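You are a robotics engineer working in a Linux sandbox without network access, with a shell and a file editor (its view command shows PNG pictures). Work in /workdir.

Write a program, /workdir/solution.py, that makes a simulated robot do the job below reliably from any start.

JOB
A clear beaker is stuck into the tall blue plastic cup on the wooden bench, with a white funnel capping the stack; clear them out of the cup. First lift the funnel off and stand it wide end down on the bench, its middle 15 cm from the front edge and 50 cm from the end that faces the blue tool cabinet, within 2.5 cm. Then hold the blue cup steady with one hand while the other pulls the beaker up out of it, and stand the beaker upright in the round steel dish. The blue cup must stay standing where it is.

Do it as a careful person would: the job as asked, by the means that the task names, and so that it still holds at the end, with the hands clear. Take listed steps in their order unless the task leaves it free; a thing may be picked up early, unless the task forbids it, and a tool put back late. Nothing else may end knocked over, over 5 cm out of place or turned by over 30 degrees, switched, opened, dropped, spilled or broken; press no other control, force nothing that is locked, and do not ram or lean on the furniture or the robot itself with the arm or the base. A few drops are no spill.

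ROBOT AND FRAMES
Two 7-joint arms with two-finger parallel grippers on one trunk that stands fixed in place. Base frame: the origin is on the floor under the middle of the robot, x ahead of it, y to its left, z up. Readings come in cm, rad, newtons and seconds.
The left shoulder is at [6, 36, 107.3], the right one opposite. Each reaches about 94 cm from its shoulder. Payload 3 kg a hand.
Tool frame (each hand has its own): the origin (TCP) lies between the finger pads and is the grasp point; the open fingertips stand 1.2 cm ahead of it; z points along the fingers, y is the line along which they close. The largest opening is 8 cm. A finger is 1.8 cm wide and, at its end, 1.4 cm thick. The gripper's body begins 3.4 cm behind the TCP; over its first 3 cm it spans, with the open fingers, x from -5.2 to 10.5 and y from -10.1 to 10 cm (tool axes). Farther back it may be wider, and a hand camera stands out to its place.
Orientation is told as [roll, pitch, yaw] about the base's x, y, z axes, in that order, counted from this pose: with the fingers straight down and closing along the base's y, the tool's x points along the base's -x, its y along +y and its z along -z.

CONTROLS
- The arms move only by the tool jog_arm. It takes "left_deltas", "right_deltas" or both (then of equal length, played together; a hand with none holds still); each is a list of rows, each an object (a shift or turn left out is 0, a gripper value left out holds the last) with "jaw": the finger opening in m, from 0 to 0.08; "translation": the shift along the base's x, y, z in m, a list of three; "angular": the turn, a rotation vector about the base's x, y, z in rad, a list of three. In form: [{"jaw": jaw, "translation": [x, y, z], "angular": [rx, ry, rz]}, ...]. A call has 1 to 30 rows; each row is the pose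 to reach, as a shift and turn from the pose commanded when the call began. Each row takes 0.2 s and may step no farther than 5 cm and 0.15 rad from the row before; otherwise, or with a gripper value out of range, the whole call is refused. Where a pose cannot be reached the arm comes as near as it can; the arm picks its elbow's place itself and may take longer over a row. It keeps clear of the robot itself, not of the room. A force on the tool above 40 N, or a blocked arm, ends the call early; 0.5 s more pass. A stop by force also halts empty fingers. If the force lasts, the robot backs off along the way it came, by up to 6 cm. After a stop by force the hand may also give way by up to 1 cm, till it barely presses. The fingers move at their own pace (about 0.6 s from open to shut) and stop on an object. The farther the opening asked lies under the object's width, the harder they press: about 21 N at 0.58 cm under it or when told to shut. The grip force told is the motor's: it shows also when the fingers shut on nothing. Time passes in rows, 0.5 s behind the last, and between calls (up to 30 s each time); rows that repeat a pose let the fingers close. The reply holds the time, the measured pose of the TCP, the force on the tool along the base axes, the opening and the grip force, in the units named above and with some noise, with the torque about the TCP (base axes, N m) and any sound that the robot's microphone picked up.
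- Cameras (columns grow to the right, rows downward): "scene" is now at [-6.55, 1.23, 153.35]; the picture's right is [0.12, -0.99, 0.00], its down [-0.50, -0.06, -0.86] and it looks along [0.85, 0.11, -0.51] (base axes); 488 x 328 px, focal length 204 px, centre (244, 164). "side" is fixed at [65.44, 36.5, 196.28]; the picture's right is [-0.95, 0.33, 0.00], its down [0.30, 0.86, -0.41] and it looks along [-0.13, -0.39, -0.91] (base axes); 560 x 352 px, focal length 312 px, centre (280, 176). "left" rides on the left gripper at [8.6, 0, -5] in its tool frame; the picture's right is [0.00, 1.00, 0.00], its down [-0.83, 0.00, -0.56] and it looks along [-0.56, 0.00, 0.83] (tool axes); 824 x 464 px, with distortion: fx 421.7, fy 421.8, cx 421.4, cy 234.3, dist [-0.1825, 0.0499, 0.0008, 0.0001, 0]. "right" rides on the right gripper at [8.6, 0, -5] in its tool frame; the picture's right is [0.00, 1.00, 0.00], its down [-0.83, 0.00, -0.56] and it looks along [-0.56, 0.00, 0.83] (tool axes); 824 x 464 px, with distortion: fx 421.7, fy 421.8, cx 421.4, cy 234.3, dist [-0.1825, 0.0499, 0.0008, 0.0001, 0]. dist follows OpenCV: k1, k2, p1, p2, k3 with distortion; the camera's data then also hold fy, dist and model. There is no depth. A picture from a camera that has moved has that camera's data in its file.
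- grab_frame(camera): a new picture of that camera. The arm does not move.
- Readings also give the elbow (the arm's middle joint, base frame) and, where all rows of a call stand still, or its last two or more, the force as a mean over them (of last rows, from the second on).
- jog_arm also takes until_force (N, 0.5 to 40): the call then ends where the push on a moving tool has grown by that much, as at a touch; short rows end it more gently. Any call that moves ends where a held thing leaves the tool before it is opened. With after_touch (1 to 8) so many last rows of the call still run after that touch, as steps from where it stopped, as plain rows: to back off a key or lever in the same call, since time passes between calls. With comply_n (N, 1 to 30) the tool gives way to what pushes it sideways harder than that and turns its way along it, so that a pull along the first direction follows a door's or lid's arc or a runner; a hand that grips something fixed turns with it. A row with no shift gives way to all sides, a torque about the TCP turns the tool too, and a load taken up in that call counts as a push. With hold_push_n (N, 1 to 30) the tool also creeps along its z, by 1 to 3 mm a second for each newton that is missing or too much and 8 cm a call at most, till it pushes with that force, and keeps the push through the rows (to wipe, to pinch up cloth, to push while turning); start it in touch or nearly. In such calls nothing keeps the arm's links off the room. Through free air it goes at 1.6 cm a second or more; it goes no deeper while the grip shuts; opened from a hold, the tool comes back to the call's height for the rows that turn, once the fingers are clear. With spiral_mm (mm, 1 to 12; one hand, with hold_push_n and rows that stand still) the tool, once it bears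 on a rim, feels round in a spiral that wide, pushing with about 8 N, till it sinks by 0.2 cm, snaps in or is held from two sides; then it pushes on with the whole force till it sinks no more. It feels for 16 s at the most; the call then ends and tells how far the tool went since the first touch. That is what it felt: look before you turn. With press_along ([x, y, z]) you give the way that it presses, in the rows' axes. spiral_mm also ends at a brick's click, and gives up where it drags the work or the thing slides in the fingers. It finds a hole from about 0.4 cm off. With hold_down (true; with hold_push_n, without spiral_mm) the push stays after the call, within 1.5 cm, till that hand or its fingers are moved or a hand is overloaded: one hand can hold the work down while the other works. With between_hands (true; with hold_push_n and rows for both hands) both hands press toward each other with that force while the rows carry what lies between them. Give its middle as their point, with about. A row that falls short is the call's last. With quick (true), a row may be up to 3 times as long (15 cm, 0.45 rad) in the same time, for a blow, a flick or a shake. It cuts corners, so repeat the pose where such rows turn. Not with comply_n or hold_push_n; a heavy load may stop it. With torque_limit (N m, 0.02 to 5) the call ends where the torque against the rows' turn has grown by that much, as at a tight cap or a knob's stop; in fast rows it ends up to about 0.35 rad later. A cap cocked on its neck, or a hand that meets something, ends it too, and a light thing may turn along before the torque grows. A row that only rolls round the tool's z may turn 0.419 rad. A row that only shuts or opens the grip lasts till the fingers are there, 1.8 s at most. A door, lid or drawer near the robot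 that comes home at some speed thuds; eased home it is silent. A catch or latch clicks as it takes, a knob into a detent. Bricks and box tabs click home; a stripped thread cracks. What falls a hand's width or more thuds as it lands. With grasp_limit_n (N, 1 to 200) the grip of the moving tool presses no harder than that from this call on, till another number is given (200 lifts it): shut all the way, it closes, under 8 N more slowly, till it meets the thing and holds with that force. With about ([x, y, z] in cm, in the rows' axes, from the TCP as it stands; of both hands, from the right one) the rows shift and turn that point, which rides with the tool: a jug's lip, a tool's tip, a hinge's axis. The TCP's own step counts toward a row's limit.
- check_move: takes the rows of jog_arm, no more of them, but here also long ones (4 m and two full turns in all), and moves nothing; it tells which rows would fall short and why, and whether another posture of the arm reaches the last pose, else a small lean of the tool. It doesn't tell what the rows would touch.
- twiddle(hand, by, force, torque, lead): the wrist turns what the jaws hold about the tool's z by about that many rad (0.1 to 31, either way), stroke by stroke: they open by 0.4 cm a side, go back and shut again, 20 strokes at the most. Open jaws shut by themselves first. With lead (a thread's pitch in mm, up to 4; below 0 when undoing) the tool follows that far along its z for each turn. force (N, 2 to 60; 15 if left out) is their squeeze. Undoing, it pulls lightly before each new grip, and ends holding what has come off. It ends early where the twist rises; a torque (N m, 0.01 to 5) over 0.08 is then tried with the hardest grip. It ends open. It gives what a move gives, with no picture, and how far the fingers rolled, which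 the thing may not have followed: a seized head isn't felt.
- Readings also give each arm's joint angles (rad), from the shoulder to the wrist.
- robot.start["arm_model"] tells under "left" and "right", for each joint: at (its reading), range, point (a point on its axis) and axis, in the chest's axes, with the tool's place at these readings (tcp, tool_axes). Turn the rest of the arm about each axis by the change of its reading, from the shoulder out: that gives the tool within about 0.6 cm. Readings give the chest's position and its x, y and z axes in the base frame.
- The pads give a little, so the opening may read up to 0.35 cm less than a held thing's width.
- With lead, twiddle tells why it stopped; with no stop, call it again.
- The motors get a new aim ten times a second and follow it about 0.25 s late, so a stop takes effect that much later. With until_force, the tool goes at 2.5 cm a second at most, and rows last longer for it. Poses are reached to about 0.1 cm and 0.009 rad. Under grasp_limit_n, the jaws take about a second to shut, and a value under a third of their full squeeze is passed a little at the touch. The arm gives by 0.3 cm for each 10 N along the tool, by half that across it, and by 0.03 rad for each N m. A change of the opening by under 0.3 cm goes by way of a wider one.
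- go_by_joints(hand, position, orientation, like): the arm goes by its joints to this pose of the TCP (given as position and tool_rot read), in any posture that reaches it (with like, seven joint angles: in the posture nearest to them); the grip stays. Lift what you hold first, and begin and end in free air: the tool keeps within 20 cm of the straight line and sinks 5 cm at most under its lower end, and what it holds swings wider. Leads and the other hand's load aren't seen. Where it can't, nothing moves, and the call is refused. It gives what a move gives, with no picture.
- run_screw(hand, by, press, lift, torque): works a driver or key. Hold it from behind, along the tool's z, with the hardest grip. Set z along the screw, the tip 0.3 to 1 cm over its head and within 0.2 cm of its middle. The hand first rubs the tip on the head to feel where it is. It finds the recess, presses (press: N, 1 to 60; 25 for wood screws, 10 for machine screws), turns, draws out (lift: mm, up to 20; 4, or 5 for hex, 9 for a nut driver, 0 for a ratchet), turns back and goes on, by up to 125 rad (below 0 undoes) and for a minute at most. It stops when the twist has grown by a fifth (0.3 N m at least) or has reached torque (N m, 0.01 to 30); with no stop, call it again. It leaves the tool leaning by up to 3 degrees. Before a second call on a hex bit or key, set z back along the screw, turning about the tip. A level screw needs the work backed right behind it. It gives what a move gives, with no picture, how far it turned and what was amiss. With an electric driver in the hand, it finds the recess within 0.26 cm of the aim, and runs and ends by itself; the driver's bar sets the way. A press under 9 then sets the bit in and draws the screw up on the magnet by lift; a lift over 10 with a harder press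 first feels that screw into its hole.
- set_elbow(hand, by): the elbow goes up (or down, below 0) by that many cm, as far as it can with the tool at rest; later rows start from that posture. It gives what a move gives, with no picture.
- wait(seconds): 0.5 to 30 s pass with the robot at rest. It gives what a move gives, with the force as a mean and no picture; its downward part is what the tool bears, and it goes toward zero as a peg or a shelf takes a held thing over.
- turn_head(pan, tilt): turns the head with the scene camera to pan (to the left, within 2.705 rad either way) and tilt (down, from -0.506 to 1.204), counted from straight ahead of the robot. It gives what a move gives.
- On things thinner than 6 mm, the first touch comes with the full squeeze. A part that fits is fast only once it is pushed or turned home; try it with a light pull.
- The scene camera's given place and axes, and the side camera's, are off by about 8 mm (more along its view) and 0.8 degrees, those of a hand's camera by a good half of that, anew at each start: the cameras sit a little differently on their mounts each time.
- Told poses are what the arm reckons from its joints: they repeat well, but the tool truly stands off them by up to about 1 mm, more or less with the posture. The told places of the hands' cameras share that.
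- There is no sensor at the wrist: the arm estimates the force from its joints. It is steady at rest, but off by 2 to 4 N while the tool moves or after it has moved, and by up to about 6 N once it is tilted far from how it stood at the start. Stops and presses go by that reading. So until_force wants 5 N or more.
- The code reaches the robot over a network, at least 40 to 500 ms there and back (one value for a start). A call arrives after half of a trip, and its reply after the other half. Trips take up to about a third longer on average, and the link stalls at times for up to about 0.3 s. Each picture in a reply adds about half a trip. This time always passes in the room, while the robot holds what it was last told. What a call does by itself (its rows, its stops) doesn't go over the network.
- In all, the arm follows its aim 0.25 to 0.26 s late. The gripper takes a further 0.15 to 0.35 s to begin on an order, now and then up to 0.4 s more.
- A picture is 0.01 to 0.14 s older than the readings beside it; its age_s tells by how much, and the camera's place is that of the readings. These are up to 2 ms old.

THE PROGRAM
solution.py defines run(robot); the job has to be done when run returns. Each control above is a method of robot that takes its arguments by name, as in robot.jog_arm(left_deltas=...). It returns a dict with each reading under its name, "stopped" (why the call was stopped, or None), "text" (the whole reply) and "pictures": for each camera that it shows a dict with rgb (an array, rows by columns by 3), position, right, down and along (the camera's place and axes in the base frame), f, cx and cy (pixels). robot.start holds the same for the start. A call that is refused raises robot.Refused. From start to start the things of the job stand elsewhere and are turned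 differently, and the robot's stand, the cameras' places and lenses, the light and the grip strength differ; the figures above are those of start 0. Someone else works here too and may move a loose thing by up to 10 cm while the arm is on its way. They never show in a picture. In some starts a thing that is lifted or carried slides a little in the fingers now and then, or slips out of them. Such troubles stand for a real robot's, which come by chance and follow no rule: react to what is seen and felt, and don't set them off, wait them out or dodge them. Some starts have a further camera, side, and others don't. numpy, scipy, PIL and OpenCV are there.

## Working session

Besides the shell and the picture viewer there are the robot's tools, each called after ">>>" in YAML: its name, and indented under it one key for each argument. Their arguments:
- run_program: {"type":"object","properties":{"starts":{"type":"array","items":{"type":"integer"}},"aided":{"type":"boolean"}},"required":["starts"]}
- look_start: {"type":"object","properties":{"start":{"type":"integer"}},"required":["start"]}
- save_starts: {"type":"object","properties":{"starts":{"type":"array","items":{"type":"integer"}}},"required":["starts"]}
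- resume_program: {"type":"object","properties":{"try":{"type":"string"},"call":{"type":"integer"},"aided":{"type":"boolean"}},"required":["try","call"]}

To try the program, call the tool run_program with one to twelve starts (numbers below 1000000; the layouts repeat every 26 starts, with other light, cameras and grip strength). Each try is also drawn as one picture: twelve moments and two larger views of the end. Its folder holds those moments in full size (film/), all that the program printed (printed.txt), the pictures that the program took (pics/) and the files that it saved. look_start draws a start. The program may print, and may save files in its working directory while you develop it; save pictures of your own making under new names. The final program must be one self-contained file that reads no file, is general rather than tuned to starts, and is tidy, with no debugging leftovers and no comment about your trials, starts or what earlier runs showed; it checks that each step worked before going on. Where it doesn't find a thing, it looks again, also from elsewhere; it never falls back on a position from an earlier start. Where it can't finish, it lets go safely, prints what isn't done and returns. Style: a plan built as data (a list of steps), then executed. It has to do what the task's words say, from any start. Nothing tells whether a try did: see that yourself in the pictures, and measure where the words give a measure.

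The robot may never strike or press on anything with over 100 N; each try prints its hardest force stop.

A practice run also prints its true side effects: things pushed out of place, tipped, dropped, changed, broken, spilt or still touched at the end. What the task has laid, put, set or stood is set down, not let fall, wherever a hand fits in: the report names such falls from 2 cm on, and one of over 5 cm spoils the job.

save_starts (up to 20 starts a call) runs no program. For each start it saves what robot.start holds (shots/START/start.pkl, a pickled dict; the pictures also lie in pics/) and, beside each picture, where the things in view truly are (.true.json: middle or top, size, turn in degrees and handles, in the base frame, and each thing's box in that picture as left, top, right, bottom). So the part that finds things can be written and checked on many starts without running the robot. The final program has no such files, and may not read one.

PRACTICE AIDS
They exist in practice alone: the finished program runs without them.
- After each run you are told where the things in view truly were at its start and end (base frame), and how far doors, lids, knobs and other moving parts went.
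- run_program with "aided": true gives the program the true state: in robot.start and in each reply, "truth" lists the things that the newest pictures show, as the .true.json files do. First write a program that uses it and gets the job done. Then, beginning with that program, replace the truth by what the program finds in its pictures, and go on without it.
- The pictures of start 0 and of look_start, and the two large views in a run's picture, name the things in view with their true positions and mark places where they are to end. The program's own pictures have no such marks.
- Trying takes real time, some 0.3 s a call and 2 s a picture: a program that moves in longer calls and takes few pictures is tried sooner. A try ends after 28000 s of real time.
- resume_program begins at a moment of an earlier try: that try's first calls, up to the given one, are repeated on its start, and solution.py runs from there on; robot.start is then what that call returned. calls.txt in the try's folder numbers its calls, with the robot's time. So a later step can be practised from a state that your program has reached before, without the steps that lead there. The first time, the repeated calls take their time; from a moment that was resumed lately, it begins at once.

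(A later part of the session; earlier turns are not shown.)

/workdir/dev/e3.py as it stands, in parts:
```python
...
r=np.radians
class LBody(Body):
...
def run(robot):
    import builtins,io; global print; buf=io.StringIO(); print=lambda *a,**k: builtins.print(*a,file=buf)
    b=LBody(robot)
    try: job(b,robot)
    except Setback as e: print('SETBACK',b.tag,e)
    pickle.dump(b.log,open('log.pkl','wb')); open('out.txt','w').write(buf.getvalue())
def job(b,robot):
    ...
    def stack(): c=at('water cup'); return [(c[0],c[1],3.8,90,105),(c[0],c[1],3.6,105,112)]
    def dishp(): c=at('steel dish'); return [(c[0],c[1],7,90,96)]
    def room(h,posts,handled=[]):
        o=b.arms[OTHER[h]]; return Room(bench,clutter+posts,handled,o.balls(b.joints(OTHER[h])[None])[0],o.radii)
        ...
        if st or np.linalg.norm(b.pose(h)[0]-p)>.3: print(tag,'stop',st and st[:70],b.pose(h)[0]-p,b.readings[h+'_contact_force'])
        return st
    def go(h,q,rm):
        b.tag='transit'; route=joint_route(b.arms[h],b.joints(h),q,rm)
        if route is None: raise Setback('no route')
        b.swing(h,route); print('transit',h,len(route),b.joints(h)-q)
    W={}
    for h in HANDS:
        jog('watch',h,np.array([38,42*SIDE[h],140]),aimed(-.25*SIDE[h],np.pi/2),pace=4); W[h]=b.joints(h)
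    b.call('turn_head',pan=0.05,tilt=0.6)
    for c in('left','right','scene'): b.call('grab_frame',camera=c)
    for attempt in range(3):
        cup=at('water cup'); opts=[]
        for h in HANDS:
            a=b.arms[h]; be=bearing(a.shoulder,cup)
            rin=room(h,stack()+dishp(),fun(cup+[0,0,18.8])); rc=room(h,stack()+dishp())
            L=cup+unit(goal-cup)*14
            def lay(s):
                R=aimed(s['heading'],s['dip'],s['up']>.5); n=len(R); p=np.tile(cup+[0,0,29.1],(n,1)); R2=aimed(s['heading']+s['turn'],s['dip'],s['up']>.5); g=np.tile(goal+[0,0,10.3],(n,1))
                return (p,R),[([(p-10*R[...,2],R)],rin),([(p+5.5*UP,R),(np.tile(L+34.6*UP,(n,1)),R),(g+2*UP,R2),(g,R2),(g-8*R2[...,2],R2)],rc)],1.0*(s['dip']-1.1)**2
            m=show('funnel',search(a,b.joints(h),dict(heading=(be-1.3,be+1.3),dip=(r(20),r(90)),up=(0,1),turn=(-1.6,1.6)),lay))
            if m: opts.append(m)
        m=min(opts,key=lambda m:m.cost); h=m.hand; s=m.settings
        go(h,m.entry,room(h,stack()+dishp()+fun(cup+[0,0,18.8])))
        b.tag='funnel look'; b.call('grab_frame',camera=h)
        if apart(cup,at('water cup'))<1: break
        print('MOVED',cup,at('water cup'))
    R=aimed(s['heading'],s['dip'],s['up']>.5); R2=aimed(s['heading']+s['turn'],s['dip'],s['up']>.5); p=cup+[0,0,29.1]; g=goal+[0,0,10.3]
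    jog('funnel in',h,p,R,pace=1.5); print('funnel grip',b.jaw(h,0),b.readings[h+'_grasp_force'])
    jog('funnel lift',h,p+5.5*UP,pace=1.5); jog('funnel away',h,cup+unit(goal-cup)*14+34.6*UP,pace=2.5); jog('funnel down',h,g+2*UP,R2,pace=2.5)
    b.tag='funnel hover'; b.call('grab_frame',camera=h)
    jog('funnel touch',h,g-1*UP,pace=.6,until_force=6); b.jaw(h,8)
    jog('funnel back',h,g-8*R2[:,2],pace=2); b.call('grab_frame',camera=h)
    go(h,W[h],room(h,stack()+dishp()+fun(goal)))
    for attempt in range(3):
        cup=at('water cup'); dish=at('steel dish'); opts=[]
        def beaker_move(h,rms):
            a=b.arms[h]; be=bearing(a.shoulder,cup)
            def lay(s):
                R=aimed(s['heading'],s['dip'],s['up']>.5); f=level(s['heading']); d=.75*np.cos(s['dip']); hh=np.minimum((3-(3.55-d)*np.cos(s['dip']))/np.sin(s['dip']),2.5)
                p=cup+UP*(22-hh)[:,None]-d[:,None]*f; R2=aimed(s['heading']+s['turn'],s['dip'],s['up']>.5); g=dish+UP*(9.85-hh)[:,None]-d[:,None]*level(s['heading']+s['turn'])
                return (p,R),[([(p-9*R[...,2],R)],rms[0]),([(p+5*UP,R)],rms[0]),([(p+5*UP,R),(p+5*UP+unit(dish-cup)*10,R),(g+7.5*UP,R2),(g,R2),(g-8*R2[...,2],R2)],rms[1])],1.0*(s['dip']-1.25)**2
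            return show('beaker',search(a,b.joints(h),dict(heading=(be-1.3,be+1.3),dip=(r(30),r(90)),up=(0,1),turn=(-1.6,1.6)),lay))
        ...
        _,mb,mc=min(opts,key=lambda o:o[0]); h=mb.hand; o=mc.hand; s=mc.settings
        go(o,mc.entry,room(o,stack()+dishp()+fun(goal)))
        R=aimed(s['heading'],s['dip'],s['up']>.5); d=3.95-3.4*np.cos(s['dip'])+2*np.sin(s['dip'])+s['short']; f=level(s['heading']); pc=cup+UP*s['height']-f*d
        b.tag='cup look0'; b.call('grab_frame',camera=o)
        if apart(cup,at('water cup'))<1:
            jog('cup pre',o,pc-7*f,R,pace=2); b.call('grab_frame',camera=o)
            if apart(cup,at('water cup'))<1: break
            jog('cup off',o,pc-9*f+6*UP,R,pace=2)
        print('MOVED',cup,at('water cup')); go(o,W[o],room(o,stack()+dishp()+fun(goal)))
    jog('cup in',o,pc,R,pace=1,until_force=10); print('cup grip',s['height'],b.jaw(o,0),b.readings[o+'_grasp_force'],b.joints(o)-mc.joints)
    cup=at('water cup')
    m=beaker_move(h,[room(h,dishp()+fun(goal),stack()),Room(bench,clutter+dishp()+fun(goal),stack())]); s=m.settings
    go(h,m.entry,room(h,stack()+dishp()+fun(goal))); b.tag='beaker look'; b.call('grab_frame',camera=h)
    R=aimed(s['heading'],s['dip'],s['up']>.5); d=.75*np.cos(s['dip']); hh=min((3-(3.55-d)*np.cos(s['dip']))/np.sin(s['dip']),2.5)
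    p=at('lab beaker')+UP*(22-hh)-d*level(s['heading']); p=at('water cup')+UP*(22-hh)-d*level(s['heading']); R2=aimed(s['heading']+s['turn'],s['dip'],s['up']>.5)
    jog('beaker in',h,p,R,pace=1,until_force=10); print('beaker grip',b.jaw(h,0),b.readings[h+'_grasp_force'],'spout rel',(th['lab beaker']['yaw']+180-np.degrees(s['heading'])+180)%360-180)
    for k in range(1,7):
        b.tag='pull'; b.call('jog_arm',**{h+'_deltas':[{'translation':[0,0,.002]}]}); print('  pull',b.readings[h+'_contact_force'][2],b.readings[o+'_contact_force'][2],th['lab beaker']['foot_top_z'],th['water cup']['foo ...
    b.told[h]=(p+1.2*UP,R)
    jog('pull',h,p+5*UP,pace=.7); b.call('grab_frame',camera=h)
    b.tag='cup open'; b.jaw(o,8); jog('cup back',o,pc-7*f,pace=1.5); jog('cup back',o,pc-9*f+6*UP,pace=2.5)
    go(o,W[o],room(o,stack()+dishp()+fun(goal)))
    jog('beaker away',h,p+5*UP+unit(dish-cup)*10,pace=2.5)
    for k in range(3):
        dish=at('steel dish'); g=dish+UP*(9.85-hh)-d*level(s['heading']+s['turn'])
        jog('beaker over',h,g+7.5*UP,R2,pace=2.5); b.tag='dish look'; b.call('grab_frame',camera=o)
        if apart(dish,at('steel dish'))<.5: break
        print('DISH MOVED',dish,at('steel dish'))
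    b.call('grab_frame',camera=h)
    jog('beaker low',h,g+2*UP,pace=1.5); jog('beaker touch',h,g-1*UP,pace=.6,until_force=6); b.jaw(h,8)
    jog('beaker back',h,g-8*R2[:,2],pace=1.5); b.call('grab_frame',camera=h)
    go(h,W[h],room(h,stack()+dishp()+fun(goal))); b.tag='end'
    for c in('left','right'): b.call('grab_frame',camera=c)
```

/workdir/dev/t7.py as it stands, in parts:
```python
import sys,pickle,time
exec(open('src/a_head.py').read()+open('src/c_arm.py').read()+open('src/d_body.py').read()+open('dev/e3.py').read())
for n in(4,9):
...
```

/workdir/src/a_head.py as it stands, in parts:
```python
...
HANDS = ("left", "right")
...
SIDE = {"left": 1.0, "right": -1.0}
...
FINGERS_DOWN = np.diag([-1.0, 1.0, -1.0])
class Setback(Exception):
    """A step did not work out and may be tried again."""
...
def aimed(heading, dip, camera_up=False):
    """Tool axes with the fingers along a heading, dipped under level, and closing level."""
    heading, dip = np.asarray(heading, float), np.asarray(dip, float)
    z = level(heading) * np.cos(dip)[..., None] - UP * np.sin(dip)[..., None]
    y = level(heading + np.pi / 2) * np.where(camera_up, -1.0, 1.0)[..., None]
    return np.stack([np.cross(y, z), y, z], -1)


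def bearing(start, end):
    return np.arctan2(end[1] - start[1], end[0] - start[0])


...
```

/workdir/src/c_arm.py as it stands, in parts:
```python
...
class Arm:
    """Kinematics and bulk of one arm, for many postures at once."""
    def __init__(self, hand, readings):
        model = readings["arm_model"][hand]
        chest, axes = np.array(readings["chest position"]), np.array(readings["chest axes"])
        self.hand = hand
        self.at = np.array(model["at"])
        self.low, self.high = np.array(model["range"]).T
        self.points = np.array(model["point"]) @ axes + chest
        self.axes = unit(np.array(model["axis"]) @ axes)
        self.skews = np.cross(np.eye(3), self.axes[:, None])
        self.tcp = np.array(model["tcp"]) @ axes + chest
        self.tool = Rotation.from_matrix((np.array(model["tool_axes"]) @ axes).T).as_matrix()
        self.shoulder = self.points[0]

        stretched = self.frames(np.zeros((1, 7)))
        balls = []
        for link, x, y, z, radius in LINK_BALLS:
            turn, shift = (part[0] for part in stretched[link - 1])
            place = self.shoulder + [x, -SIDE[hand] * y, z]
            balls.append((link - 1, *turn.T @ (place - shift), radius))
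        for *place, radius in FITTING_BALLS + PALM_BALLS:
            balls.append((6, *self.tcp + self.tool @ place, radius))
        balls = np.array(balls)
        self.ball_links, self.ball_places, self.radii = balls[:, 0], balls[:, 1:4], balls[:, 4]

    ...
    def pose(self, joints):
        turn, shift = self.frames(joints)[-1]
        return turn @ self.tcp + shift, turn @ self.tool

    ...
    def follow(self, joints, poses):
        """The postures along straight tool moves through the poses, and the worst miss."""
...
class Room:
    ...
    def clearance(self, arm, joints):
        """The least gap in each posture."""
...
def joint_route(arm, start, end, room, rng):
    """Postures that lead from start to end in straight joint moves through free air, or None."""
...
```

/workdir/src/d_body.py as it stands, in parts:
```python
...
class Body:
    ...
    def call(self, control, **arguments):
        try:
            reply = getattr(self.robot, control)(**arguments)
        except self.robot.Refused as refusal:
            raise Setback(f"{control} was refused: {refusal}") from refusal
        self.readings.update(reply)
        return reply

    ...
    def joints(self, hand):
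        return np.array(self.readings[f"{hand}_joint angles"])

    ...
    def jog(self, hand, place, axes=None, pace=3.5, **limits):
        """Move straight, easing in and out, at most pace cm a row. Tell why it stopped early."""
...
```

```bash
cd /workdir; python - <<'E'
s=open('dev/e3.py').read()
s=s.replace("joint_route(b.arms[h],b.joints(h),q,rm)","joint_route(b.arms[h],b.joints(h),q,rm,np.random.default_rng(0))")
s=s.replace("np.array([38,42*SIDE[h],140]),aimed(-.25*SIDE[h],np.pi/2)","np.array([34,42*SIDE[h],138]),aimed(-.25*SIDE[h],r(78))")
s=s.replace("""    W={}
""","""    W={}
    def look(tag):
        b.tag=tag
        for c in('left','right','scene'): b.call('grab_frame',camera=c)
    def home(h,to,rm):
        a=b.arms[h]; tr,miss=a.follow(W[h][None],[(np.array([[34,42*SIDE[h],138.]]),aimed(bearing([24,42*SIDE[h]],to),r(78))[None])]); go(h,tr[0,-1],rm)
    b.log.append(('start','start',{},robot.start))
""")
s=s.replace("""    for c in('left','right','scene'): b.call('grab_frame',camera=c)
    for attempt""","""    look('watch')
    for attempt""")
s=s.replace("b.tag='funnel look'; b.call('grab_frame',camera=h)","look('funnel look')")
s=s.replace("b.tag='funnel hover'; b.call('grab_frame',camera=h)","look('funnel hover')")
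s=s.replace("""    go(h,W[h],room(h,stack()+dishp()+fun(goal)))
    for attempt""","""    go(h,W[h],room(h,stack()+dishp()+fun(goal))); look('watch2')
    for attempt""")
s=s.replace("""    go(o,W[o],room(o,stack()+dishp()+fun(goal)))
    jog('beaker away'""","""    home(o,dish,room(o,stack()+dishp()+fun(goal))); look('dish first')
    jog('beaker away'""")
s=s.replace("b.tag='dish look'; b.call('grab_frame',camera=o)","look('dish look')")
s=s.replace("""    b.call('grab_frame',camera=h)
    jog('beaker low'""","""    jog('beaker low'""")
s=s.replace("""go(h,W[h],room(h,stack()+dishp()+fun(goal))); b.tag='end'
    for c in('left','right'): b.call('grab_frame',camera=c)""","""home(h,dish,room(h,stack()+dishp()+fun(goal))); look('end')""")
s=s.replace("except Setback as e:","except Exception as e:")
open('dev/e3.py','w').write(s)
E
cat src/a_head.py src/c_arm.py src/d_body.py dev/e3.py > solution.py; python -c "import solution"; grep -n "look(\|home(" dev/e3.py | cut -c1-150
```

```text
46:    def look(tag):
49:    def home(h,to,rm):
55:    look('watch')
69:        look('funnel look')
75:    look('funnel hover')
78:    go(h,W[h],room(h,stack()+dishp()+fun(goal))); look('watch2')
121:    home(o,dish,room(o,stack()+dishp()+fun(goal))); look('dish first')
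125:        jog('beaker over',h,g+7.5*UP,R2,pace=2.5); look('dish look')
130:    home(h,dish,room(h,stack()+dishp()+fun(goal))); look('end')
```

>>> run_program:
  starts: [11,12,13,14,15,16,17,18,19,20,22,24]
  aided: true

```text
start 11: the program ran to its end; ended at 120 s after 69 calls; force stops 0; side effects: none; picture: runs/007_start11/film.png
truly, at the start (base frame, cm): funnel middle [70.4, 14.5, 115.2], turned -61.0 degrees; side bench top top [81.5, -5.0, 90.0], turned -90.0 degrees; water cup middle [69.9, 15.4, 97.5], turned -61.0 degrees; lab beaker middle [69.8, 15.6, 107.3], turned -61.0 degrees; steel dish middle [77.0, 49.5, 93.0], turned -117.0 degrees
truly, at the end (base frame, cm): funnel middle [63.1, -30.9, 96.2], turned -114.0 degrees; side bench top top [81.5, -5.0, 90.0], turned -90.0 degrees; water cup middle [69.8, 15.4, 97.5], turned -61.0 degrees; lab beaker middle [76.8, 49.6, 95.1], turned -31.0 degrees; steel dish middle [77.0, 49.5, 93.0], turned -117.0 degrees
truly, parts that move: left side bench drawer slides from 0 (shut) to 415 (open) mm: 0 at the start, 0 to 0 on the way, 0 at the end; right side bench drawer slides from 0 (shut) to 415 (open) mm: 0 at the start, 0 to 0 on the way, 0 at the end; torch switch slides from 0 (shut) to 10 (open) mm: 0 at the start, 0 to 0 on the way, 0 at the end; spray bottle trigger turns from 0 (shut) to 20 (open) degrees: -0 at the start, -0 to -0 on the way, -0 at the end

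start 12: the program ran to its end; ended at 39 s after 27 calls; force stops 0; side effects: none; picture: runs/007_start12/film.png
truly, at the start (base frame, cm): funnel middle [86.2, -7.4, 115.2], turned -17.0 degrees; side bench top top [86.5, -5.0, 90.0], turned -90.0 degrees; water cup middle [85.2, -7.1, 97.5], turned -17.0 degrees; lab beaker middle [85.0, -7.1, 107.3], turned -17.0 degrees; steel dish middle [80.8, 43.1, 93.0], turned -70.0 degrees
truly, at the end (base frame, cm): funnel middle [68.9, -31.0, 96.2], turned -69.0 degrees; side bench top top [86.5, -5.0, 90.0], turned -90.0 degrees; water cup middle [85.2, -7.1, 97.5], turned -17.0 degrees; lab beaker middle [85.0, -7.1, 107.3], turned -17.0 degrees; steel dish middle [80.8, 43.1, 93.0], turned -70.0 degrees
truly, parts that move: spray bottle trigger turns from 0 (shut) to 20 (open) degrees: -0 at the start, -0 to -0 on the way, -0 at the end; right side bench drawer slides from 0 (shut) to 415 (open) mm: 0 at the start, 0 to 0 on the way, 0 at the end; torch switch slides from 0 (shut) to 10 (open) mm: 0 at the start, 0 to 0 on the way, 0 at the end

start 13: the program ran to its end; ended at 95 s after 68 calls; force stops 0; side effects: none; picture: runs/007_start13/film.png
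truly, at the start (base frame, cm): funnel middle [63.6, -9.6, 115.2], turned -12.0 degrees; side bench top top [86.5, 0.0, 90.0], turned -90.0 degrees; water cup middle [62.6, -9.4, 97.5], turned -12.0 degrees; lab beaker middle [62.4, -9.4, 107.3], turned -12.0 degrees; steel dish middle [62.3, 21.1, 93.0], turned 94.0 degrees
truly, at the end (base frame, cm): funnel middle [69.4, -24.7, 96.2], turned 18.0 degrees; side bench top top [86.5, 0.0, 90.0], turned -90.0 degrees; water cup middle [62.5, -9.4, 97.5], turned -12.0 degrees; lab beaker middle [62.2, 21.2, 95.1], turned -2.0 degrees; steel dish middle [62.3, 21.1, 93.0], turned 94.0 degrees
truly, parts that move: spray bottle trigger turns from 0 (shut) to 20 (open) degrees: -0 at the start, -0 to -0 on the way, -0 at the end; right side bench drawer slides from 0 (shut) to 415 (open) mm: 0 at the start, 0 to 0 on the way, 0 at the end; torch switch slides from 0 (shut) to 10 (open) mm: 0 at the start, 0 to 0 on the way, 0 at the end; left side bench drawer slides from 0 (shut) to 415 (open) mm: 0 at the start, 0 to 0 on the way, 0 at the end

start 14: the program ran to its end; ended at 96 s after 69 calls; force stops 0; side effects: none; picture: runs/007_start14/film.png
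truly, at the start (base frame, cm): funnel middle [75.1, 0.0, 115.2], turned 97.0 degrees; water cup middle [75.2, -1.0, 97.5], turned 97.0 degrees; lab beaker middle [75.2, -1.2, 107.3], turned 97.0 degrees; steel dish middle [61.5, 15.6, 93.0], turned -126.0 degrees
truly, at the end (base frame, cm): funnel middle [63.4, -23.9, 96.2], turned 87.0 degrees; side bench top top [81.5, 0.0, 90.0], turned -90.0 degrees; water cup middle [75.1, -1.0, 97.5], turned 96.0 degrees; lab beaker middle [61.5, 15.3, 95.1], turned 80.0 degrees; steel dish middle [61.5, 15.6, 93.0], turned -126.0 degrees
truly, parts that move: spray bottle trigger turns from 0 (shut) to 20 (open) degrees: -0 at the start, -0 to -0 on the way, -0 at the end; right side bench drawer slides from 0 (shut) to 415 (open) mm: 0 at the start, 0 to 0 on the way, 0 at the end; torch switch slides from 0 (shut) to 10 (open) mm: 0 at the start, 0 to 0 on the way, 0 at the end; left side bench drawer slides from 0 (shut) to 415 (open) mm: 0 at the start, 0 to 0 on the way, 0 at the end

start 15: the program ran to its end; ended at 123 s after 71 calls; force stops 0; side effects: none; picture: runs/007_start15/film.png
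truly, at the start (base frame, cm): funnel middle [73.8, -0.4, 115.2], turned -114.0 degrees; side bench top top [81.5, 0.0, 90.0], turned -90.0 degrees; water cup middle [74.2, 0.5, 97.5], turned -114.0 degrees; lab beaker middle [74.3, 0.6, 107.3], turned -114.0 degrees; steel dish middle [64.6, 41.9, 93.0], turned -122.0 degrees
truly, at the end (base frame, cm): funnel middle [63.1, -26.0, 96.2], turned -118.0 degrees; side bench top top [81.5, 0.0, 90.0], turned -90.0 degrees; water cup middle [74.3, 0.6, 97.5], turned -113.0 degrees; lab beaker middle [64.6, 42.0, 95.1], turned -114.0 degrees; steel dish middle [64.6, 41.9, 93.0], turned -122.0 degrees
truly, parts that move: spray bottle trigger turns from 0 (shut) to 20 (open) degrees: -0 at the start, -0 to -0 on the way, -0 at the end; right side bench drawer slides from 0 (shut) to 415 (open) mm: 0 at the start, 0 to 0 on the way, 0 at the end; torch switch slides from 0 (shut) to 10 (open) mm: 0 at the start, 0 to 0 on the way, 0 at the end; left side bench drawer slides from 0 (shut) to 415 (open) mm: 0 at the start, 0 to 0 on the way, 0 at the end

start 16: the program ran to its end; ended at 106 s after 67 calls; force stops 0; side effects: none; picture: runs/007_start16/film.png
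truly, at the start (base frame, cm): funnel middle [68.3, 2.4, 115.2], turned -178.0 degrees; side bench top top [81.5, 0.0, 90.0], turned -90.0 degrees; water cup middle [69.3, 2.5, 97.5], turned -178.0 degrees; lab beaker middle [69.5, 2.5, 107.3], turned -178.0 degrees; steel dish middle [55.1, 33.6, 93.0], turned -167.0 degrees
truly, at the end (base frame, cm): funnel middle [62.4, -25.0, 96.2], turned 177.0 degrees; side bench top top [81.5, 0.0, 90.0], turned -90.0 degrees; water cup middle [69.2, 2.4, 97.5], turned -177.0 degrees; lab beaker middle [55.2, 33.6, 95.1], turned -171.0 degrees; steel dish middle [55.1, 33.6, 93.0], turned -167.0 degrees
truly, parts that move: spray bottle trigger turns from 0 (shut) to 20 (open) degrees: -0 at the start, -0 to -0 on the way, -0 at the end; right side bench drawer slides from 0 (shut) to 415 (open) mm: 0 at the start, 0 to 0 on the way, 0 at the end; torch switch slides from 0 (shut) to 10 (open) mm: 0 at the start, 0 to 0 on the way, 0 at the end; left side bench drawer slides from 0 (shut) to 415 (open) mm: 0 at the start, 0 to 0 on the way, 0 at the end

start 17: the program ran to its end; ended at 127 s after 72 calls; force stops 0; side effects: none; picture: runs/007_start17/film.png
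truly, at the start (base frame, cm): funnel middle [84.9, 9.7, 115.2], turned -145.0 degrees; side bench top top [86.5, 0.0, 90.0], turned -90.0 degrees; water cup middle [85.7, 10.3, 97.5], turned -145.0 degrees; lab beaker middle [85.8, 10.4, 107.3], turned -145.0 degrees; steel dish middle [63.3, 44.1, 93.0], turned -100.0 degrees
truly, at the end (base frame, cm): funnel middle [67.5, -25.3, 96.2], turned -160.0 degrees; side bench top top [86.5, 0.0, 90.0], turned -90.0 degrees; water cup middle [85.7, 10.3, 97.5], turned -145.0 degrees; lab beaker middle [63.4, 44.0, 95.1], turned 179.0 degrees; steel dish middle [63.3, 44.1, 93.0], turned -100.0 degrees
truly, parts that move: spray bottle trigger turns from 0 (shut) to 20 (open) degrees: -0 at the start, -0 to -0 on the way, -0 at the end; right side bench drawer slides from 0 (shut) to 415 (open) mm: 0 at the start, 0 to 0 on the way, 0 at the end; torch switch slides from 0 (shut) to 10 (open) mm: 0 at the start, 0 to 0 on the way, 0 at the end; left side bench drawer slides from 0 (shut) to 415 (open) mm: 0 at the start, 0 to 0 on the way, 0 at the end

start 18: the program ran to its end; ended at 109 s after 68 calls; force stops 0; side effects: none; picture: runs/007_start18/film.png
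truly, at the start (base frame, cm): funnel middle [70.9, 18.1, 115.2], turned -113.0 degrees; side bench top top [81.5, 0.0, 90.0], turned -90.0 degrees; water cup middle [71.3, 19.0, 97.5], turned -113.0 degrees; lab beaker middle [71.4, 19.1, 107.3], turned -113.0 degrees; steel dish middle [56.3, 34.3, 93.0], turned -93.0 degrees
truly, at the end (base frame, cm): funnel middle [62.5, -25.4, 96.2], turned -154.0 degrees; side bench top top [81.5, 0.0, 90.0], turned -90.0 degrees; water cup middle [71.3, 19.0, 97.5], turned -113.0 degrees; lab beaker middle [56.4, 34.5, 95.1], turned -118.0 degrees; steel dish middle [56.3, 34.3, 93.0], turned -93.0 degrees
truly, parts that move: left side bench drawer slides from 0 (shut) to 415 (open) mm: 0 at the start, 0 to 0 on the way, 0 at the end; right side bench drawer slides from 0 (shut) to 415 (open) mm: 0 at the start, 0 to 0 on the way, 0 at the end; torch switch slides from 0 (shut) to 10 (open) mm: 0 at the start, 0 to 0 on the way, 0 at the end; spray bottle trigger turns from 0 (shut) to 20 (open) degrees: -0 at the start, -0 to -0 on the way, -0 at the end

start 19: the program ran to its end; ended at 114 s after 67 calls; force stops 0; side effects: none; picture: runs/007_start19/film.png
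truly, at the start (base frame, cm): funnel middle [78.1, -2.3, 115.2], turned 126.0 degrees; side bench top top [81.5, 0.0, 90.0], turned -90.0 degrees; water cup middle [78.7, -3.1, 97.5], turned 126.0 degrees; lab beaker middle [78.8, -3.3, 107.3], turned 126.0 degrees; steel dish middle [72.4, 33.7, 93.0], turned -115.0 degrees
truly, at the end (base frame, cm): funnel middle [63.0, -24.1, 96.2], turned 122.0 degrees; side bench top top [81.5, 0.0, 90.0], turned -90.0 degrees; water cup middle [78.7, -3.1, 97.5], turned 127.0 degrees; lab beaker middle [72.6, 33.5, 95.1], turned 131.0 degrees; steel dish middle [72.4, 33.7, 93.0], turned -115.0 degrees
truly, parts that move: spray bottle trigger turns from 0 (shut) to 20 (open) degrees: -0 at the start, -0 to -0 on the way, -0 at the end; right side bench drawer slides from 0 (shut) to 415 (open) mm: 0 at the start, 0 to 0 on the way, 0 at the end; torch switch slides from 0 (shut) to 10 (open) mm: 0 at the start, 0 to 0 on the way, 0 at the end; left side bench drawer slides from 0 (shut) to 415 (open) mm: 0 at the start, 0 to 0 on the way, 0 at the end

start 20: the program ran to its end; ended at 105 s after 66 calls; force stops 0; side effects: none; picture: runs/007_start20/film.png
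truly, at the start (base frame, cm): funnel middle [59.8, 17.2, 115.2], turned -19.0 degrees; side bench top top [81.5, -5.0, 90.0], turned -90.0 degrees; water cup middle [58.8, 17.5, 97.5], turned -19.0 degrees; lab beaker middle [58.6, 17.5, 107.3], turned -19.0 degrees; steel dish middle [71.4, 39.6, 93.0], turned 12.0 degrees
truly, at the end (base frame, cm): funnel middle [64.1, -30.8, 96.2], turned -55.0 degrees; side bench top top [81.5, -5.0, 90.0], turned -90.0 degrees; water cup middle [58.4, 17.4, 97.5], turned -20.0 degrees; lab beaker middle [71.3, 39.6, 95.1], turned 1.0 degrees; steel dish middle [71.4, 39.6, 93.0], turned 12.0 degrees
truly, parts that move: left side bench drawer slides from 0 (shut) to 415 (open) mm: 0 at the start, 0 to 0 on the way, 0 at the end; right side bench drawer slides from 0 (shut) to 415 (open) mm: 0 at the start, 0 to 0 on the way, 0 at the end; torch switch slides from 0 (shut) to 10 (open) mm: 0 at the start, 0 to 0 on the way, 0 at the end; spray bottle trigger turns from 0 (shut) to 20 (open) degrees: -0 at the start, -0 to -0 on the way, -0 at the end

start 22: the program ran to its end; ended at 99 s after 68 calls; force stops 0; side effects: none; picture: runs/007_start22/film.png
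truly, at the start (base frame, cm): funnel middle [69.2, 13.0, 115.2], turned -35.0 degrees; side bench top top [86.5, 0.0, 90.0], turned -90.0 degrees; water cup middle [68.4, 13.6, 97.5], turned -35.0 degrees; lab beaker middle [68.3, 13.7, 107.3], turned -35.0 degrees; steel dish middle [82.3, 39.9, 93.0], turned -179.0 degrees
truly, at the end (base frame, cm): funnel middle [68.7, -25.9, 96.2], turned -78.0 degrees; side bench top top [86.5, 0.0, 90.0], turned -90.0 degrees; water cup middle [68.4, 13.6, 97.5], turned -35.0 degrees; lab beaker middle [82.2, 39.9, 95.1], turned -10.0 degrees; steel dish middle [82.3, 39.9, 93.0], turned -179.0 degrees
truly, parts that move: right side bench drawer slides from 0 (shut) to 415 (open) mm: 0 at the start, 0 to 0 on the way, 0 at the end; torch switch slides from 0 (shut) to 10 (open) mm: 0 at the start, 0 to 0 on the way, 0 at the end; spray bottle trigger turns from 0 (shut) to 20 (open) degrees: -0 at the start, -0 to -0 on the way, -0 at the end; left side bench drawer slides from 0 (shut) to 415 (open) mm: 0 at the start, 0 to 0 on the way, 0 at the end

start 24: the program ran to its end; ended at 126 s after 70 calls; force stops 0; side effects: none; picture: runs/007_start24/film.png
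truly, at the start (base frame, cm): funnel middle [70.1, -8.3, 115.2], turned -19.0 degrees; side bench top top [81.5, -5.0, 90.0], turned -90.0 degrees; water cup middle [69.2, -8.0, 97.5], turned -19.0 degrees; lab beaker middle [69.0, -7.9, 107.3], turned -19.0 degrees; steel dish middle [66.6, 31.0, 93.0], turned -91.0 degrees
truly, at the end (base frame, cm): funnel middle [64.2, -30.8, 96.2], turned -46.0 degrees; side bench top top [81.5, -5.0, 90.0], turned -90.0 degrees; water cup middle [69.2, -8.0, 97.5], turned -19.0 degrees; lab beaker middle [66.5, 31.0, 95.1], turned -20.0 degrees; steel dish middle [66.6, 31.0, 93.0], turned -91.0 degrees
truly, parts that move: right side bench drawer slides from 0 (shut) to 415 (open) mm: 0 at the start, 0 to 0 on the way, 0 at the end; torch switch slides from 0 (shut) to 10 (open) mm: 0 at the start, 0 to 0 on the way, 0 at the end; left side bench drawer slides from 0 (shut) to 415 (open) mm: 0 at the start, 0 to 0 on the way, 0 at the end; spray bottle trigger turns from 0 (shut) to 20 (open) degrees: -0 at the start, -0 to -0 on the way, -0 at the end
```

```bash
cd /workdir; cat runs/007_start12/out.txt; cat > dev/slides.py <<'E'
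import pickle,sys,numpy as np
from scipy.spatial.transform import Rotation as Ro
np.set_printoptions(precision=2,suppress=True,linewidth=200)
for d in sys.argv[1:]:
    L=pickle.load(open(d+'/log.pkl','rb')); out={}; first={}
    for tag,c,a,r in L[1:]:
        for t in r.get('truth',[]):
            if 'centre' in t: first.setdefault(t['name'],[]).append(t['centre'])
        if 'left_position' not in r: continue
        for n,tags in(('funnel',('funnel lift','funnel away','funnel down')),('lab beaker',('pull','cup back','beaker away','beaker over','beaker low'))):
            if tag in tags:
                for t in r.get('truth',[]):
                    if t['name']==n:
                        h=min(('left','right'),key=lambda h:np.linalg.norm(np.array(r[h+'_position'])-t['centre'])+(r[h+'_gripper_width']>7.9)*100 + (0 if n=='funnel' else 20*(r[h+'_position'][2]<t['centre'][2])))
                        R=Ro.from_euler('xyz',r[h+'_tool_rot']).as_matrix()@np.diag([-1,1,-1.])
                        out.setdefault(n,[]).append(np.r_[R.T@(np.array(t['centre'])-r[h+'_position']),t['tilt']])
    print(d,{n:np.ptp(np.array(v),axis=0) for n,v in out.items()},{n:np.ptp(np.array(v),axis=0) for n,v in first.items() if n not in('funnel','lab beaker') and np.ptp(np.array(v),axis=0)[:2].max()>.25})
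E
python dev/slides.py runs/007_*; grep -h "stop\|MOVED\|SETBACK" runs/007_*/out.txt | grep -v "touch stop" | cut -c1-200
```

```text
    funnel left cost 1.19 {'heading': -26.3, 'dip': 29.7, 'up': 0.9, 'turn': -1.5} [ 0.5   0.81 -0.    1.01 -0.11  0.27 -3.01]
    funnel right cost 0.76 {'heading': -1.2, 'dip': 43.1, 'up': 0.8, 'turn': -53.1} [ 0.4   0.6  -0.04  1.2  -0.47  0.63 -2.46]
transit right 1 [-0.04  0.    0.04 -0.   -0.02  0.01  0.01]
funnel grip 1.66 20.9
funnel touch stop stopped in row 7 (right hand): the force on the tool changed by as muc [0.06 0.05 0.82] [0.4, 0.5, 1.4]
transit right 1 [ 0. -0.  0.  0.  0. -0.  0.]
    beaker left cost 2.06 {'heading': -38.0, 'dip': 35.6, 'up': 0.4, 'turn': 1.3} [ 0.55  0.84 -0.07  1.08  0.53  0.31 -0.56]
    cup right cost 2.34 {'heading': 85.9, 'dip': 1.6, 'up': 0.4, 'height': 12.5, 'short': 0.0} [-0.01  1.1   0.28  0.91  1.4   1.29 -1.99]
    beaker None
SETBACK transit go_by_joints was refused: it found no way there; nothing moved
runs/007_start11 {'funnel': array([0.02, 0.04, 0.12, 0.  ]), 'lab beaker': array([0.1 , 0.08, 0.09, 0.  ])} {}
runs/007_start12 {'funnel': array([0.04, 0.09, 0.06, 0.  ])} {}
runs/007_start13 {'funnel': array([0.1 , 0.1 , 0.01, 0.  ]), 'lab beaker': array([0.09, 0.07, 0.1 , 0.  ])} {}
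runs/007_start14 {'funnel': array([0.06, 0.08, 0.05, 1.  ]), 'lab beaker': array([0.11, 0.08, 0.1 , 0.  ])} {}
runs/007_start15 {'funnel': array([0.18, 0.08, 0.42, 0.  ]), 'lab beaker': array([0.08, 0.09, 0.09, 0.  ])} {}
runs/007_start16 {'funnel': array([0.03, 0.04, 0.03, 0.  ]), 'lab beaker': array([0.14, 0.06, 0.09, 0.  ])} {}
runs/007_start17 {'funnel': array([0.09, 0.07, 0.05, 0.  ]), 'lab beaker': array([0.05, 0.12, 0.15, 0.  ])} {}
runs/007_start18 {'funnel': array([0.03, 0.07, 0.06, 0.  ]), 'lab beaker': array([0.11, 0.07, 0.12, 0.  ])} {}
runs/007_start19 {'funnel': array([0.08, 0.07, 0.07, 0.  ]), 'lab beaker': array([0.08, 0.07, 0.11, 1.  ])} {}
runs/007_start20 {'funnel': array([0.05, 0.06, 0.04, 0.  ]), 'lab beaker': array([0.07, 0.06, 0.11, 0.  ])} {'water cup': array([0.5, 0.1, 0.3])}
runs/007_start22 {'funnel': array([0.02, 0.1 , 0.03, 1.  ]), 'lab beaker': array([0.1 , 0.09, 0.09, 0.  ])} {}
runs/007_start24 {'funnel': array([0.02, 0.06, 0.09, 1.  ]), 'lab beaker': array([0.11, 0.11, 0.15, 0.  ])} {}
SETBACK transit go_by_joints was refused: it found no way there; nothing moved
```

```bash
cd /workdir; tail -5 runs/007_start12/calls.txt; cat > dev/t8.py <<'E'
import sys,pickle,time
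exec(open('src/a_head.py').read()+open('src/c_arm.py').read()+open('src/d_body.py').read()+open('dev/e3.py').read())
L=pickle.load(open(f'runs/007_start12/log.pkl','rb')); S=L[0][3]
arms={h:Arm(h,S) for h in HANDS}
for tag,c,a,rep in L[-8:]:
    print(tag,c,a if c=='go_by_joints' else '',rep.get('right_joint angles'),rep.get('right_position'))
import glob
# all hops that were accepted
for d in sorted(glob.glob('runs/007*')):
    L=pickle.load(open(d+'/log.pkl','rb')); last=None; S=L[0][3]; arms={h:Arm(h,S) for h in HANDS}
    for tag,c,a,rep in L:
        if c=='go_by_joints':
            h=a['hand']; q0=np.array(last[h+'_joint angles']); q1=np.array(rep[h+'_joint angles']); P=arms[h].pose(np.linspace(q0,q1,15))[0]
            dev=np.linalg.norm(P-np.linspace(P[0],P[-1],15),axis=1).max()
            if np.abs(q1-a['like']).max()>.1 or rep['time_s']-last['time_s']>6: print(d,h,'max dq %.2f dist %.0f dev %.1f sink %.1f dt %.1f'%(np.abs(q1-q0).max(),np.linalg.norm(P[-1]-P[0]),dev,P[[0,-1],2].min()-P[:,2].min(),rep['time_s']-last['time_s']),q1-a['like'])
        if 'left_position' in rep: last=rep
print([rep['text'] for tag,c,a,rep in L if c=='go_by_joints'][0][:600])
E
python dev/t8.py
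```

```text
22 32.8 s grab_frame
23 35.2 s go_by_joints
24 35.3 s grab_frame
25 35.4 s grab_frame
26 35.6 s grab_frame
funnel touch jog_arm  [0.412, 0.244, -0.19, 2.056, -1.073, 0.812, -1.196] [68.56, -29.95, 100.12]
funnel touch jog_arm  [0.412, 0.243, -0.19, 2.059, -1.077, 0.812, -1.194] [68.48, -29.97, 100.12]
funnel back jog_arm  [0.475, 0.105, -0.127, 2.093, -0.998, 0.963, -1.236] [64.99, -25.3, 105.78]
funnel back grab_frame  None None
transit go_by_joints {'hand': 'right', 'position': [34.00205553900656, -42.0522882813715, 138.01706657192574], 'orientation': [0.0022518843628301782, -0.2088484236553101, 0.24617292116353529], 'like': [0.15700000000000003, -0.827, -0.199, 2.002, -0.09599999999999997, 1.752, -0.267]} [0.157, -0.829, -0.199, 2.004, -0.096, 1.749, -0.265] [33.99, -42.03, 138.02]
watch2 grab_frame  None None
watch2 grab_frame  None None
watch2 grab_frame  None None
runs/007_start11 left max dq 1.73 dist 43 dev 7.1 sink 0.0 dt 8.6 [-0.03  0.    0.03 -0.    0.01 -0.   -0.01]
runs/007_start11 right max dq 1.25 dist 40 dev 2.2 sink 0.0 dt 7.3 [-0.01  0.    0.01 -0.    0.   -0.   -0.  ]
runs/007_start11 left max dq 1.49 dist 45 dev 5.0 sink 0.0 dt 4.3 [ 0.1  -0.   -0.11 -0.    0.01  0.01 -0.01]
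runs/007_start12 right max dq 2.14 dist 58 dev 10.1 sink 0.0 dt 7.3 [-0.04  0.    0.04 -0.   -0.02  0.01  0.01]
runs/007_start13 right max dq 2.06 dist 51 dev 10.4 sink 0.0 dt 3.6 [-0.13  0.01  0.13  0.    0.    0.01  0.  ]
runs/007_start13 right max dq 0.91 dist 31 dev 2.6 sink 0.0 dt 2.2 [-0.15  0.1   0.04 -0.01  0.09  0.05 -0.1 ]
runs/007_start14 left max dq 1.07 dist 55 dev 7.3 sink 0.0 dt 6.2 [-0.01  0.    0.01 -0.   -0.01  0.    0.01]
runs/007_start14 right max dq 1.40 dist 51 dev 8.0 sink 0.0 dt 7.0 [ 0.02 -0.   -0.04 -0.    0.02  0.01 -0.01]
runs/007_start14 right max dq 0.91 dist 22 dev 4.2 sink 0.0 dt 1.9 [-0.11 -0.    0.11  0.    0.01  0.   -0.  ]
runs/007_start15 left max dq 1.01 dist 53 dev 6.7 sink 0.0 dt 7.4 [-0.01  0.    0.01 -0.   -0.01  0.    0.01]
runs/007_start15 right max dq 0.65 dist 32 dev 4.5 sink 0.0 dt 7.6 [-0.04 -0.    0.03  0.01  0.   -0.    0.  ]
runs/007_start15 right max dq 0.81 dist 32 dev 4.6 sink 0.0 dt 2.3 [-0.52  0.14  0.19  0.01  0.23 -0.03 -0.3 ]
runs/007_start16 left max dq 0.87 dist 49 dev 5.6 sink 0.0 dt 6.6 [ 0.05  0.   -0.05 -0.   -0.    0.   -0.  ]
runs/007_start16 left max dq 1.63 dist 59 dev 6.8 sink 0.0 dt 8.6 [-0.   -0.    0.   -0.   -0.01 -0.   -0.  ]
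runs/007_start17 left max dq 1.15 dist 28 dev 2.1 sink 0.0 dt 9.0 [ 0.02  0.   -0.01 -0.   -0.01  0.    0.  ]
runs/007_start17 right max dq 1.29 dist 39 dev 3.0 sink 0.0 dt 7.3 [ 0. -0. -0.  0. -0. -0.  0.]
runs/007_start18 left max dq 1.72 dist 43 dev 6.7 sink 0.0 dt 8.0 [-0.06  0.    0.07 -0.   -0.    0.    0.  ]
runs/007_start18 right max dq 1.23 dist 40 dev 1.6 sink 0.0 dt 7.0 [-0.03  0.    0.03 -0.    0.    0.01 -0.  ]
runs/007_start18 right max dq 1.11 dist 41 dev 2.3 sink 0.0 dt 2.4 [-0.46  0.16  0.13  0.02  0.21 -0.07 -0.29]
runs/007_start19 left max dq 1.14 dist 59 dev 9.0 sink 0.0 dt 8.2 [-0.02  0.    0.02 -0.   -0.01  0.    0.  ]
runs/007_start19 right max dq 1.84 dist 63 dev 9.1 sink 0.0 dt 8.0 [-0.01 -0.    0.02 -0.   -0.01 -0.01 -0.  ]
runs/007_start20 right max dq 1.09 dist 61 dev 8.9 sink 0.0 dt 7.7 [ 0.07  0.   -0.08 -0.01  0.02  0.01 -0.01]
runs/007_start20 right max dq 1.32 dist 42 dev 5.8 sink 0.0 dt 3.1 [-0.44  0.06  0.18  0.01  0.21 -0.03 -0.25]
runs/007_start20 right max dq 2.06 dist 65 dev 8.6 sink 0.0 dt 7.6 [-0.04 -0.01  0.04  0.   -0.01 -0.02 -0.01]
runs/007_start20 right max dq 1.08 dist 38 dev 3.2 sink 0.0 dt 2.6 [-0.58  0.16  0.21  0.01  0.26 -0.04 -0.34]
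runs/007_start22 left max dq 1.82 dist 43 dev 7.2 sink 0.0 dt 7.5 [-0.1   0.    0.1  -0.    0.02 -0.   -0.01]
runs/007_start22 right max dq 1.00 dist 41 dev 2.7 sink 0.0 dt 2.1 [-0.48  0.15  0.15  0.02  0.23 -0.07 -0.3 ]
runs/007_start24 right max dq 1.54 dist 49 dev 8.4 sink 0.0 dt 8.4 [-0.01  0.    0.01 -0.    0.    0.   -0.  ]
runs/007_start24 left max dq 1.02 dist 43 dev 4.2 sink 0.0 dt 8.1 [ 0.02  0.   -0.02 -0.   -0.    0.   -0.  ]
time_s: 15.7
left_position: [33.96, 42.0, 137.98]
left_tool_rot: [0.0, -0.209, -0.253]
left_contact_force: [-1.4, 2.5, 1.8]
left_wrist_torque: [-0.28, -0.16, -0.03]
left_gripper_width: 8.0
left_grasp_force: 0.0
left_joint angles: [0.148, -0.827, -0.194, 2.005, -0.093, 1.749, -0.278]
left_elbow: [-11.41, 40.22, 134.6]
right_position: [64.44, -4.73, 127.24]
right_tool_rot: [0.002, 0.615, 2.541]
right_contact_force: [2.3, -1.3, -2.0]
right_wrist_torque: [-0.11, -0.1, 0.04]
right_gripper_width: 8.0
right_grasp_force: 0.1
right_joint angles: [0.682, 0.199, -0.042, 1.422, -0.586, 1.344, -1.813]
righ
```

```bash
cd /workdir; cat > dev/t9.py <<'E'
import sys,pickle,time
exec(open('src/a_head.py').read()+open('src/c_arm.py').read()+open('src/d_body.py').read()+open('dev/e3.py').read())
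L=pickle.load(open(f'runs/007_start12/log.pkl','rb'))
class Fake:
    class Refused(Exception): pass
    start=L[0][3]; i=1
    def __getattr__(s,n):
        def f(**a):
            if s.i>=len(L): print('NEXT',n,a); raise Setback('end')
            s.i+=1; return L[s.i-1][3]
        return f
_jr=joint_route
def joint_route(arm,a,b,room,rng):
    R=_jr(arm,a,b,room,rng); print('route',a,R)
    for q0,q1 in zip([a]+R,R):
        T=np.linspace(q0,q1,9); print(np.c_[arm.pose(T)[0],room.clearance(arm,T)])
    return R
fk=Fake(); b=LBody(fk)
try: job(b,fk)
except Setback as e: print(e)
E
python dev/t9.py | tail -32
```

```text
 [ 61.17 -33.14 116.93  14.68]
 [ 57.88 -36.34 121.58  19.95]
 [ 53.93 -38.87 125.68  19.96]
 [ 49.48 -40.68 129.3   20.14]
 [ 44.63 -41.79 132.53  20.5 ]
 [ 39.47 -42.22 135.43  21.06]
 [ 34.   -42.05 138.02  21.83]]
transit right 1 [ 0. -0.  0.  0.  0. -0.  0.]
    beaker left cost 2.06 {'heading': -38.0, 'dip': 35.6, 'up': 0.4, 'turn': 1.3} [ 0.55  0.84 -0.07  1.08  0.53  0.31 -0.56]
    cup right cost 2.34 {'heading': 85.9, 'dip': 1.6, 'up': 0.4, 'height': 12.5, 'short': 0.0} [-0.01  1.1   0.28  0.91  1.4   1.29 -1.99]
    beaker None
route [ 0.16 -0.83 -0.2   2.   -0.1   1.75 -0.27] [array([-0.43,  0.61,  0.24,  1.13,  1.53,  1.64, -1.66]), array([-0.15,  0.95,  0.26,  1.03,  1.38,  1.41, -1.96])]
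[[ 34.   -42.05 138.02  21.85]
 [ 39.3  -37.41 138.55  18.86]
 [ 45.09 -33.25 138.37  17.87]
 [ 51.13 -29.85 137.66  19.05]
 [ 57.21 -27.49 136.63  22.1 ]
 [ 63.18 -26.45 135.49  26.46]
 [ 68.93 -27.05 134.35  24.68]
 [ 74.32 -29.62 133.18  21.49]
 [ 79.1  -34.39 131.77  17.16]]
[[ 79.1  -34.39 131.77  17.16]
 [ 80.37 -32.45 129.05  14.27]
 [ 81.49 -30.41 126.26  11.69]
 [ 82.44 -28.28 123.42   9.44]
 [ 83.22 -26.07 120.52   7.84]
 [ 83.83 -23.79 117.58   7.34]
 [ 84.24 -21.46 114.59   7.78]
 [ 84.47 -19.08 111.56   7.8 ]
 [ 84.51 -16.68 108.5    5.73]]
NEXT go_by_joints {'hand': 'right', 'position': [79.09542484717205, -34.38596678106717, 131.77402732845272], 'orientation': [2.6666884772811468, -1.4477611553794993, -1.2432273530207063], 'like': [-0.4256291419424205, 0.6085676009146637, 0.23904771714869144, 1.1318741993616668, 1.5330882342870638, 1.6432837818133452, -1.6622583694159037]}
end
```

```bash
cd /workdir; cat > dev/e4.py <<'E'
import pickle
np.set_printoptions(precision=2,suppress=True,linewidth=170)
def run(robot):
    S=pickle.load(open('/workdir/shots/12/start.pkl','rb')) if 'arm_model' not in robot.start else robot.start
    arm=Arm('right',S)
    q0=np.array([0.157, -0.829, -0.199, 2.004, -0.096, 1.749, -0.265]); q1=np.array([-0.4256, 0.6086, 0.2390, 1.1319, 1.5331, 1.6433, -1.6623])
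    def go(q,like=True):
        p,R=(x[0] for x in arm.pose(q[None])); ang=Rotation.from_matrix(R@FINGERS_DOWN).as_euler('xyz')
        try:
            r=robot.go_by_joints(hand='right',position=p.tolist(),orientation=ang.tolist(),**({'like':q.tolist()} if like else {})); print('ok',r['time_s'],np.array(r['right_joint angles'])-q); return True
        except robot.Refused as e: print('refused',p,e)
    for f in (1,.9,.8,.66,.5):
        print(f,end=' ')
        if go(q0+(q1-q0)*f): break
    go(q1); go(q0); go(q1,False)
E
cat src/a_head.py src/c_arm.py src/d_body.py dev/e4.py > solution.py; python - <<'E'
import pickle
S=pickle.load(open('/workdir/shots/12/start.pkl','rb'))
s=open('/workdir/solution.py').read()
s=s.replace("pickle.load(open('/workdir/shots/12/start.pkl','rb'))",repr({k:S[k] for k in('arm_model','chest position','chest axes')}))
open('/workdir/solution.py','w').write(s)
E
```

```text
(no output)
```

>>> resume_program:
  try: "007_start12"
  call: 23

```text
start 12: the program ran to its end; ended at 43 s after 5 calls; force stops 0; side effects: none; picture: runs/008_start12/film.png
truly, at the start (base frame, cm): funnel middle [86.2, -7.4, 115.2], turned -17.0 degrees; side bench top top [86.5, -5.0, 90.0], turned -90.0 degrees; water cup middle [85.2, -7.1, 97.5], turned -17.0 degrees; lab beaker middle [85.0, -7.1, 107.3], turned -17.0 degrees; steel dish middle [80.8, 43.1, 93.0], turned -70.0 degrees
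truly, at the end (base frame, cm): funnel middle [68.9, -31.0, 96.2], turned -69.0 degrees; side bench top top [86.5, -5.0, 90.0], turned -90.0 degrees; water cup middle [85.2, -7.1, 97.5], turned -17.0 degrees; lab beaker middle [85.0, -7.1, 107.3], turned -17.0 degrees; steel dish middle [80.8, 43.1, 93.0], turned -70.0 degrees
truly, parts that move: spray bottle trigger turns from 0 (shut) to 20 (open) degrees: -0 at the start, -0 to -0 on the way, -0 at the end; right side bench drawer slides from 0 (shut) to 415 (open) mm: 0 at the start, 0 to 0 on the way, 0 at the end; torch switch slides from 0 (shut) to 10 (open) mm: 0 at the start, 0 to 0 on the way, 0 at the end
1 refused [ 79.09 -34.4  131.76] it found no way there; nothing moved
0.9 ok 38.2 [ 0.02 -0.   -0.03 -0.    0.01  0.01  0.  ]
ok 39.3 [ 0.02 -0.   -0.03  0.    0.02  0.01  0.  ]
ok 42.4 [ 0. -0.  0.  0. -0. -0.  0.]
refused [ 79.09 -34.4  131.76] it found no way there; nothing moved
```

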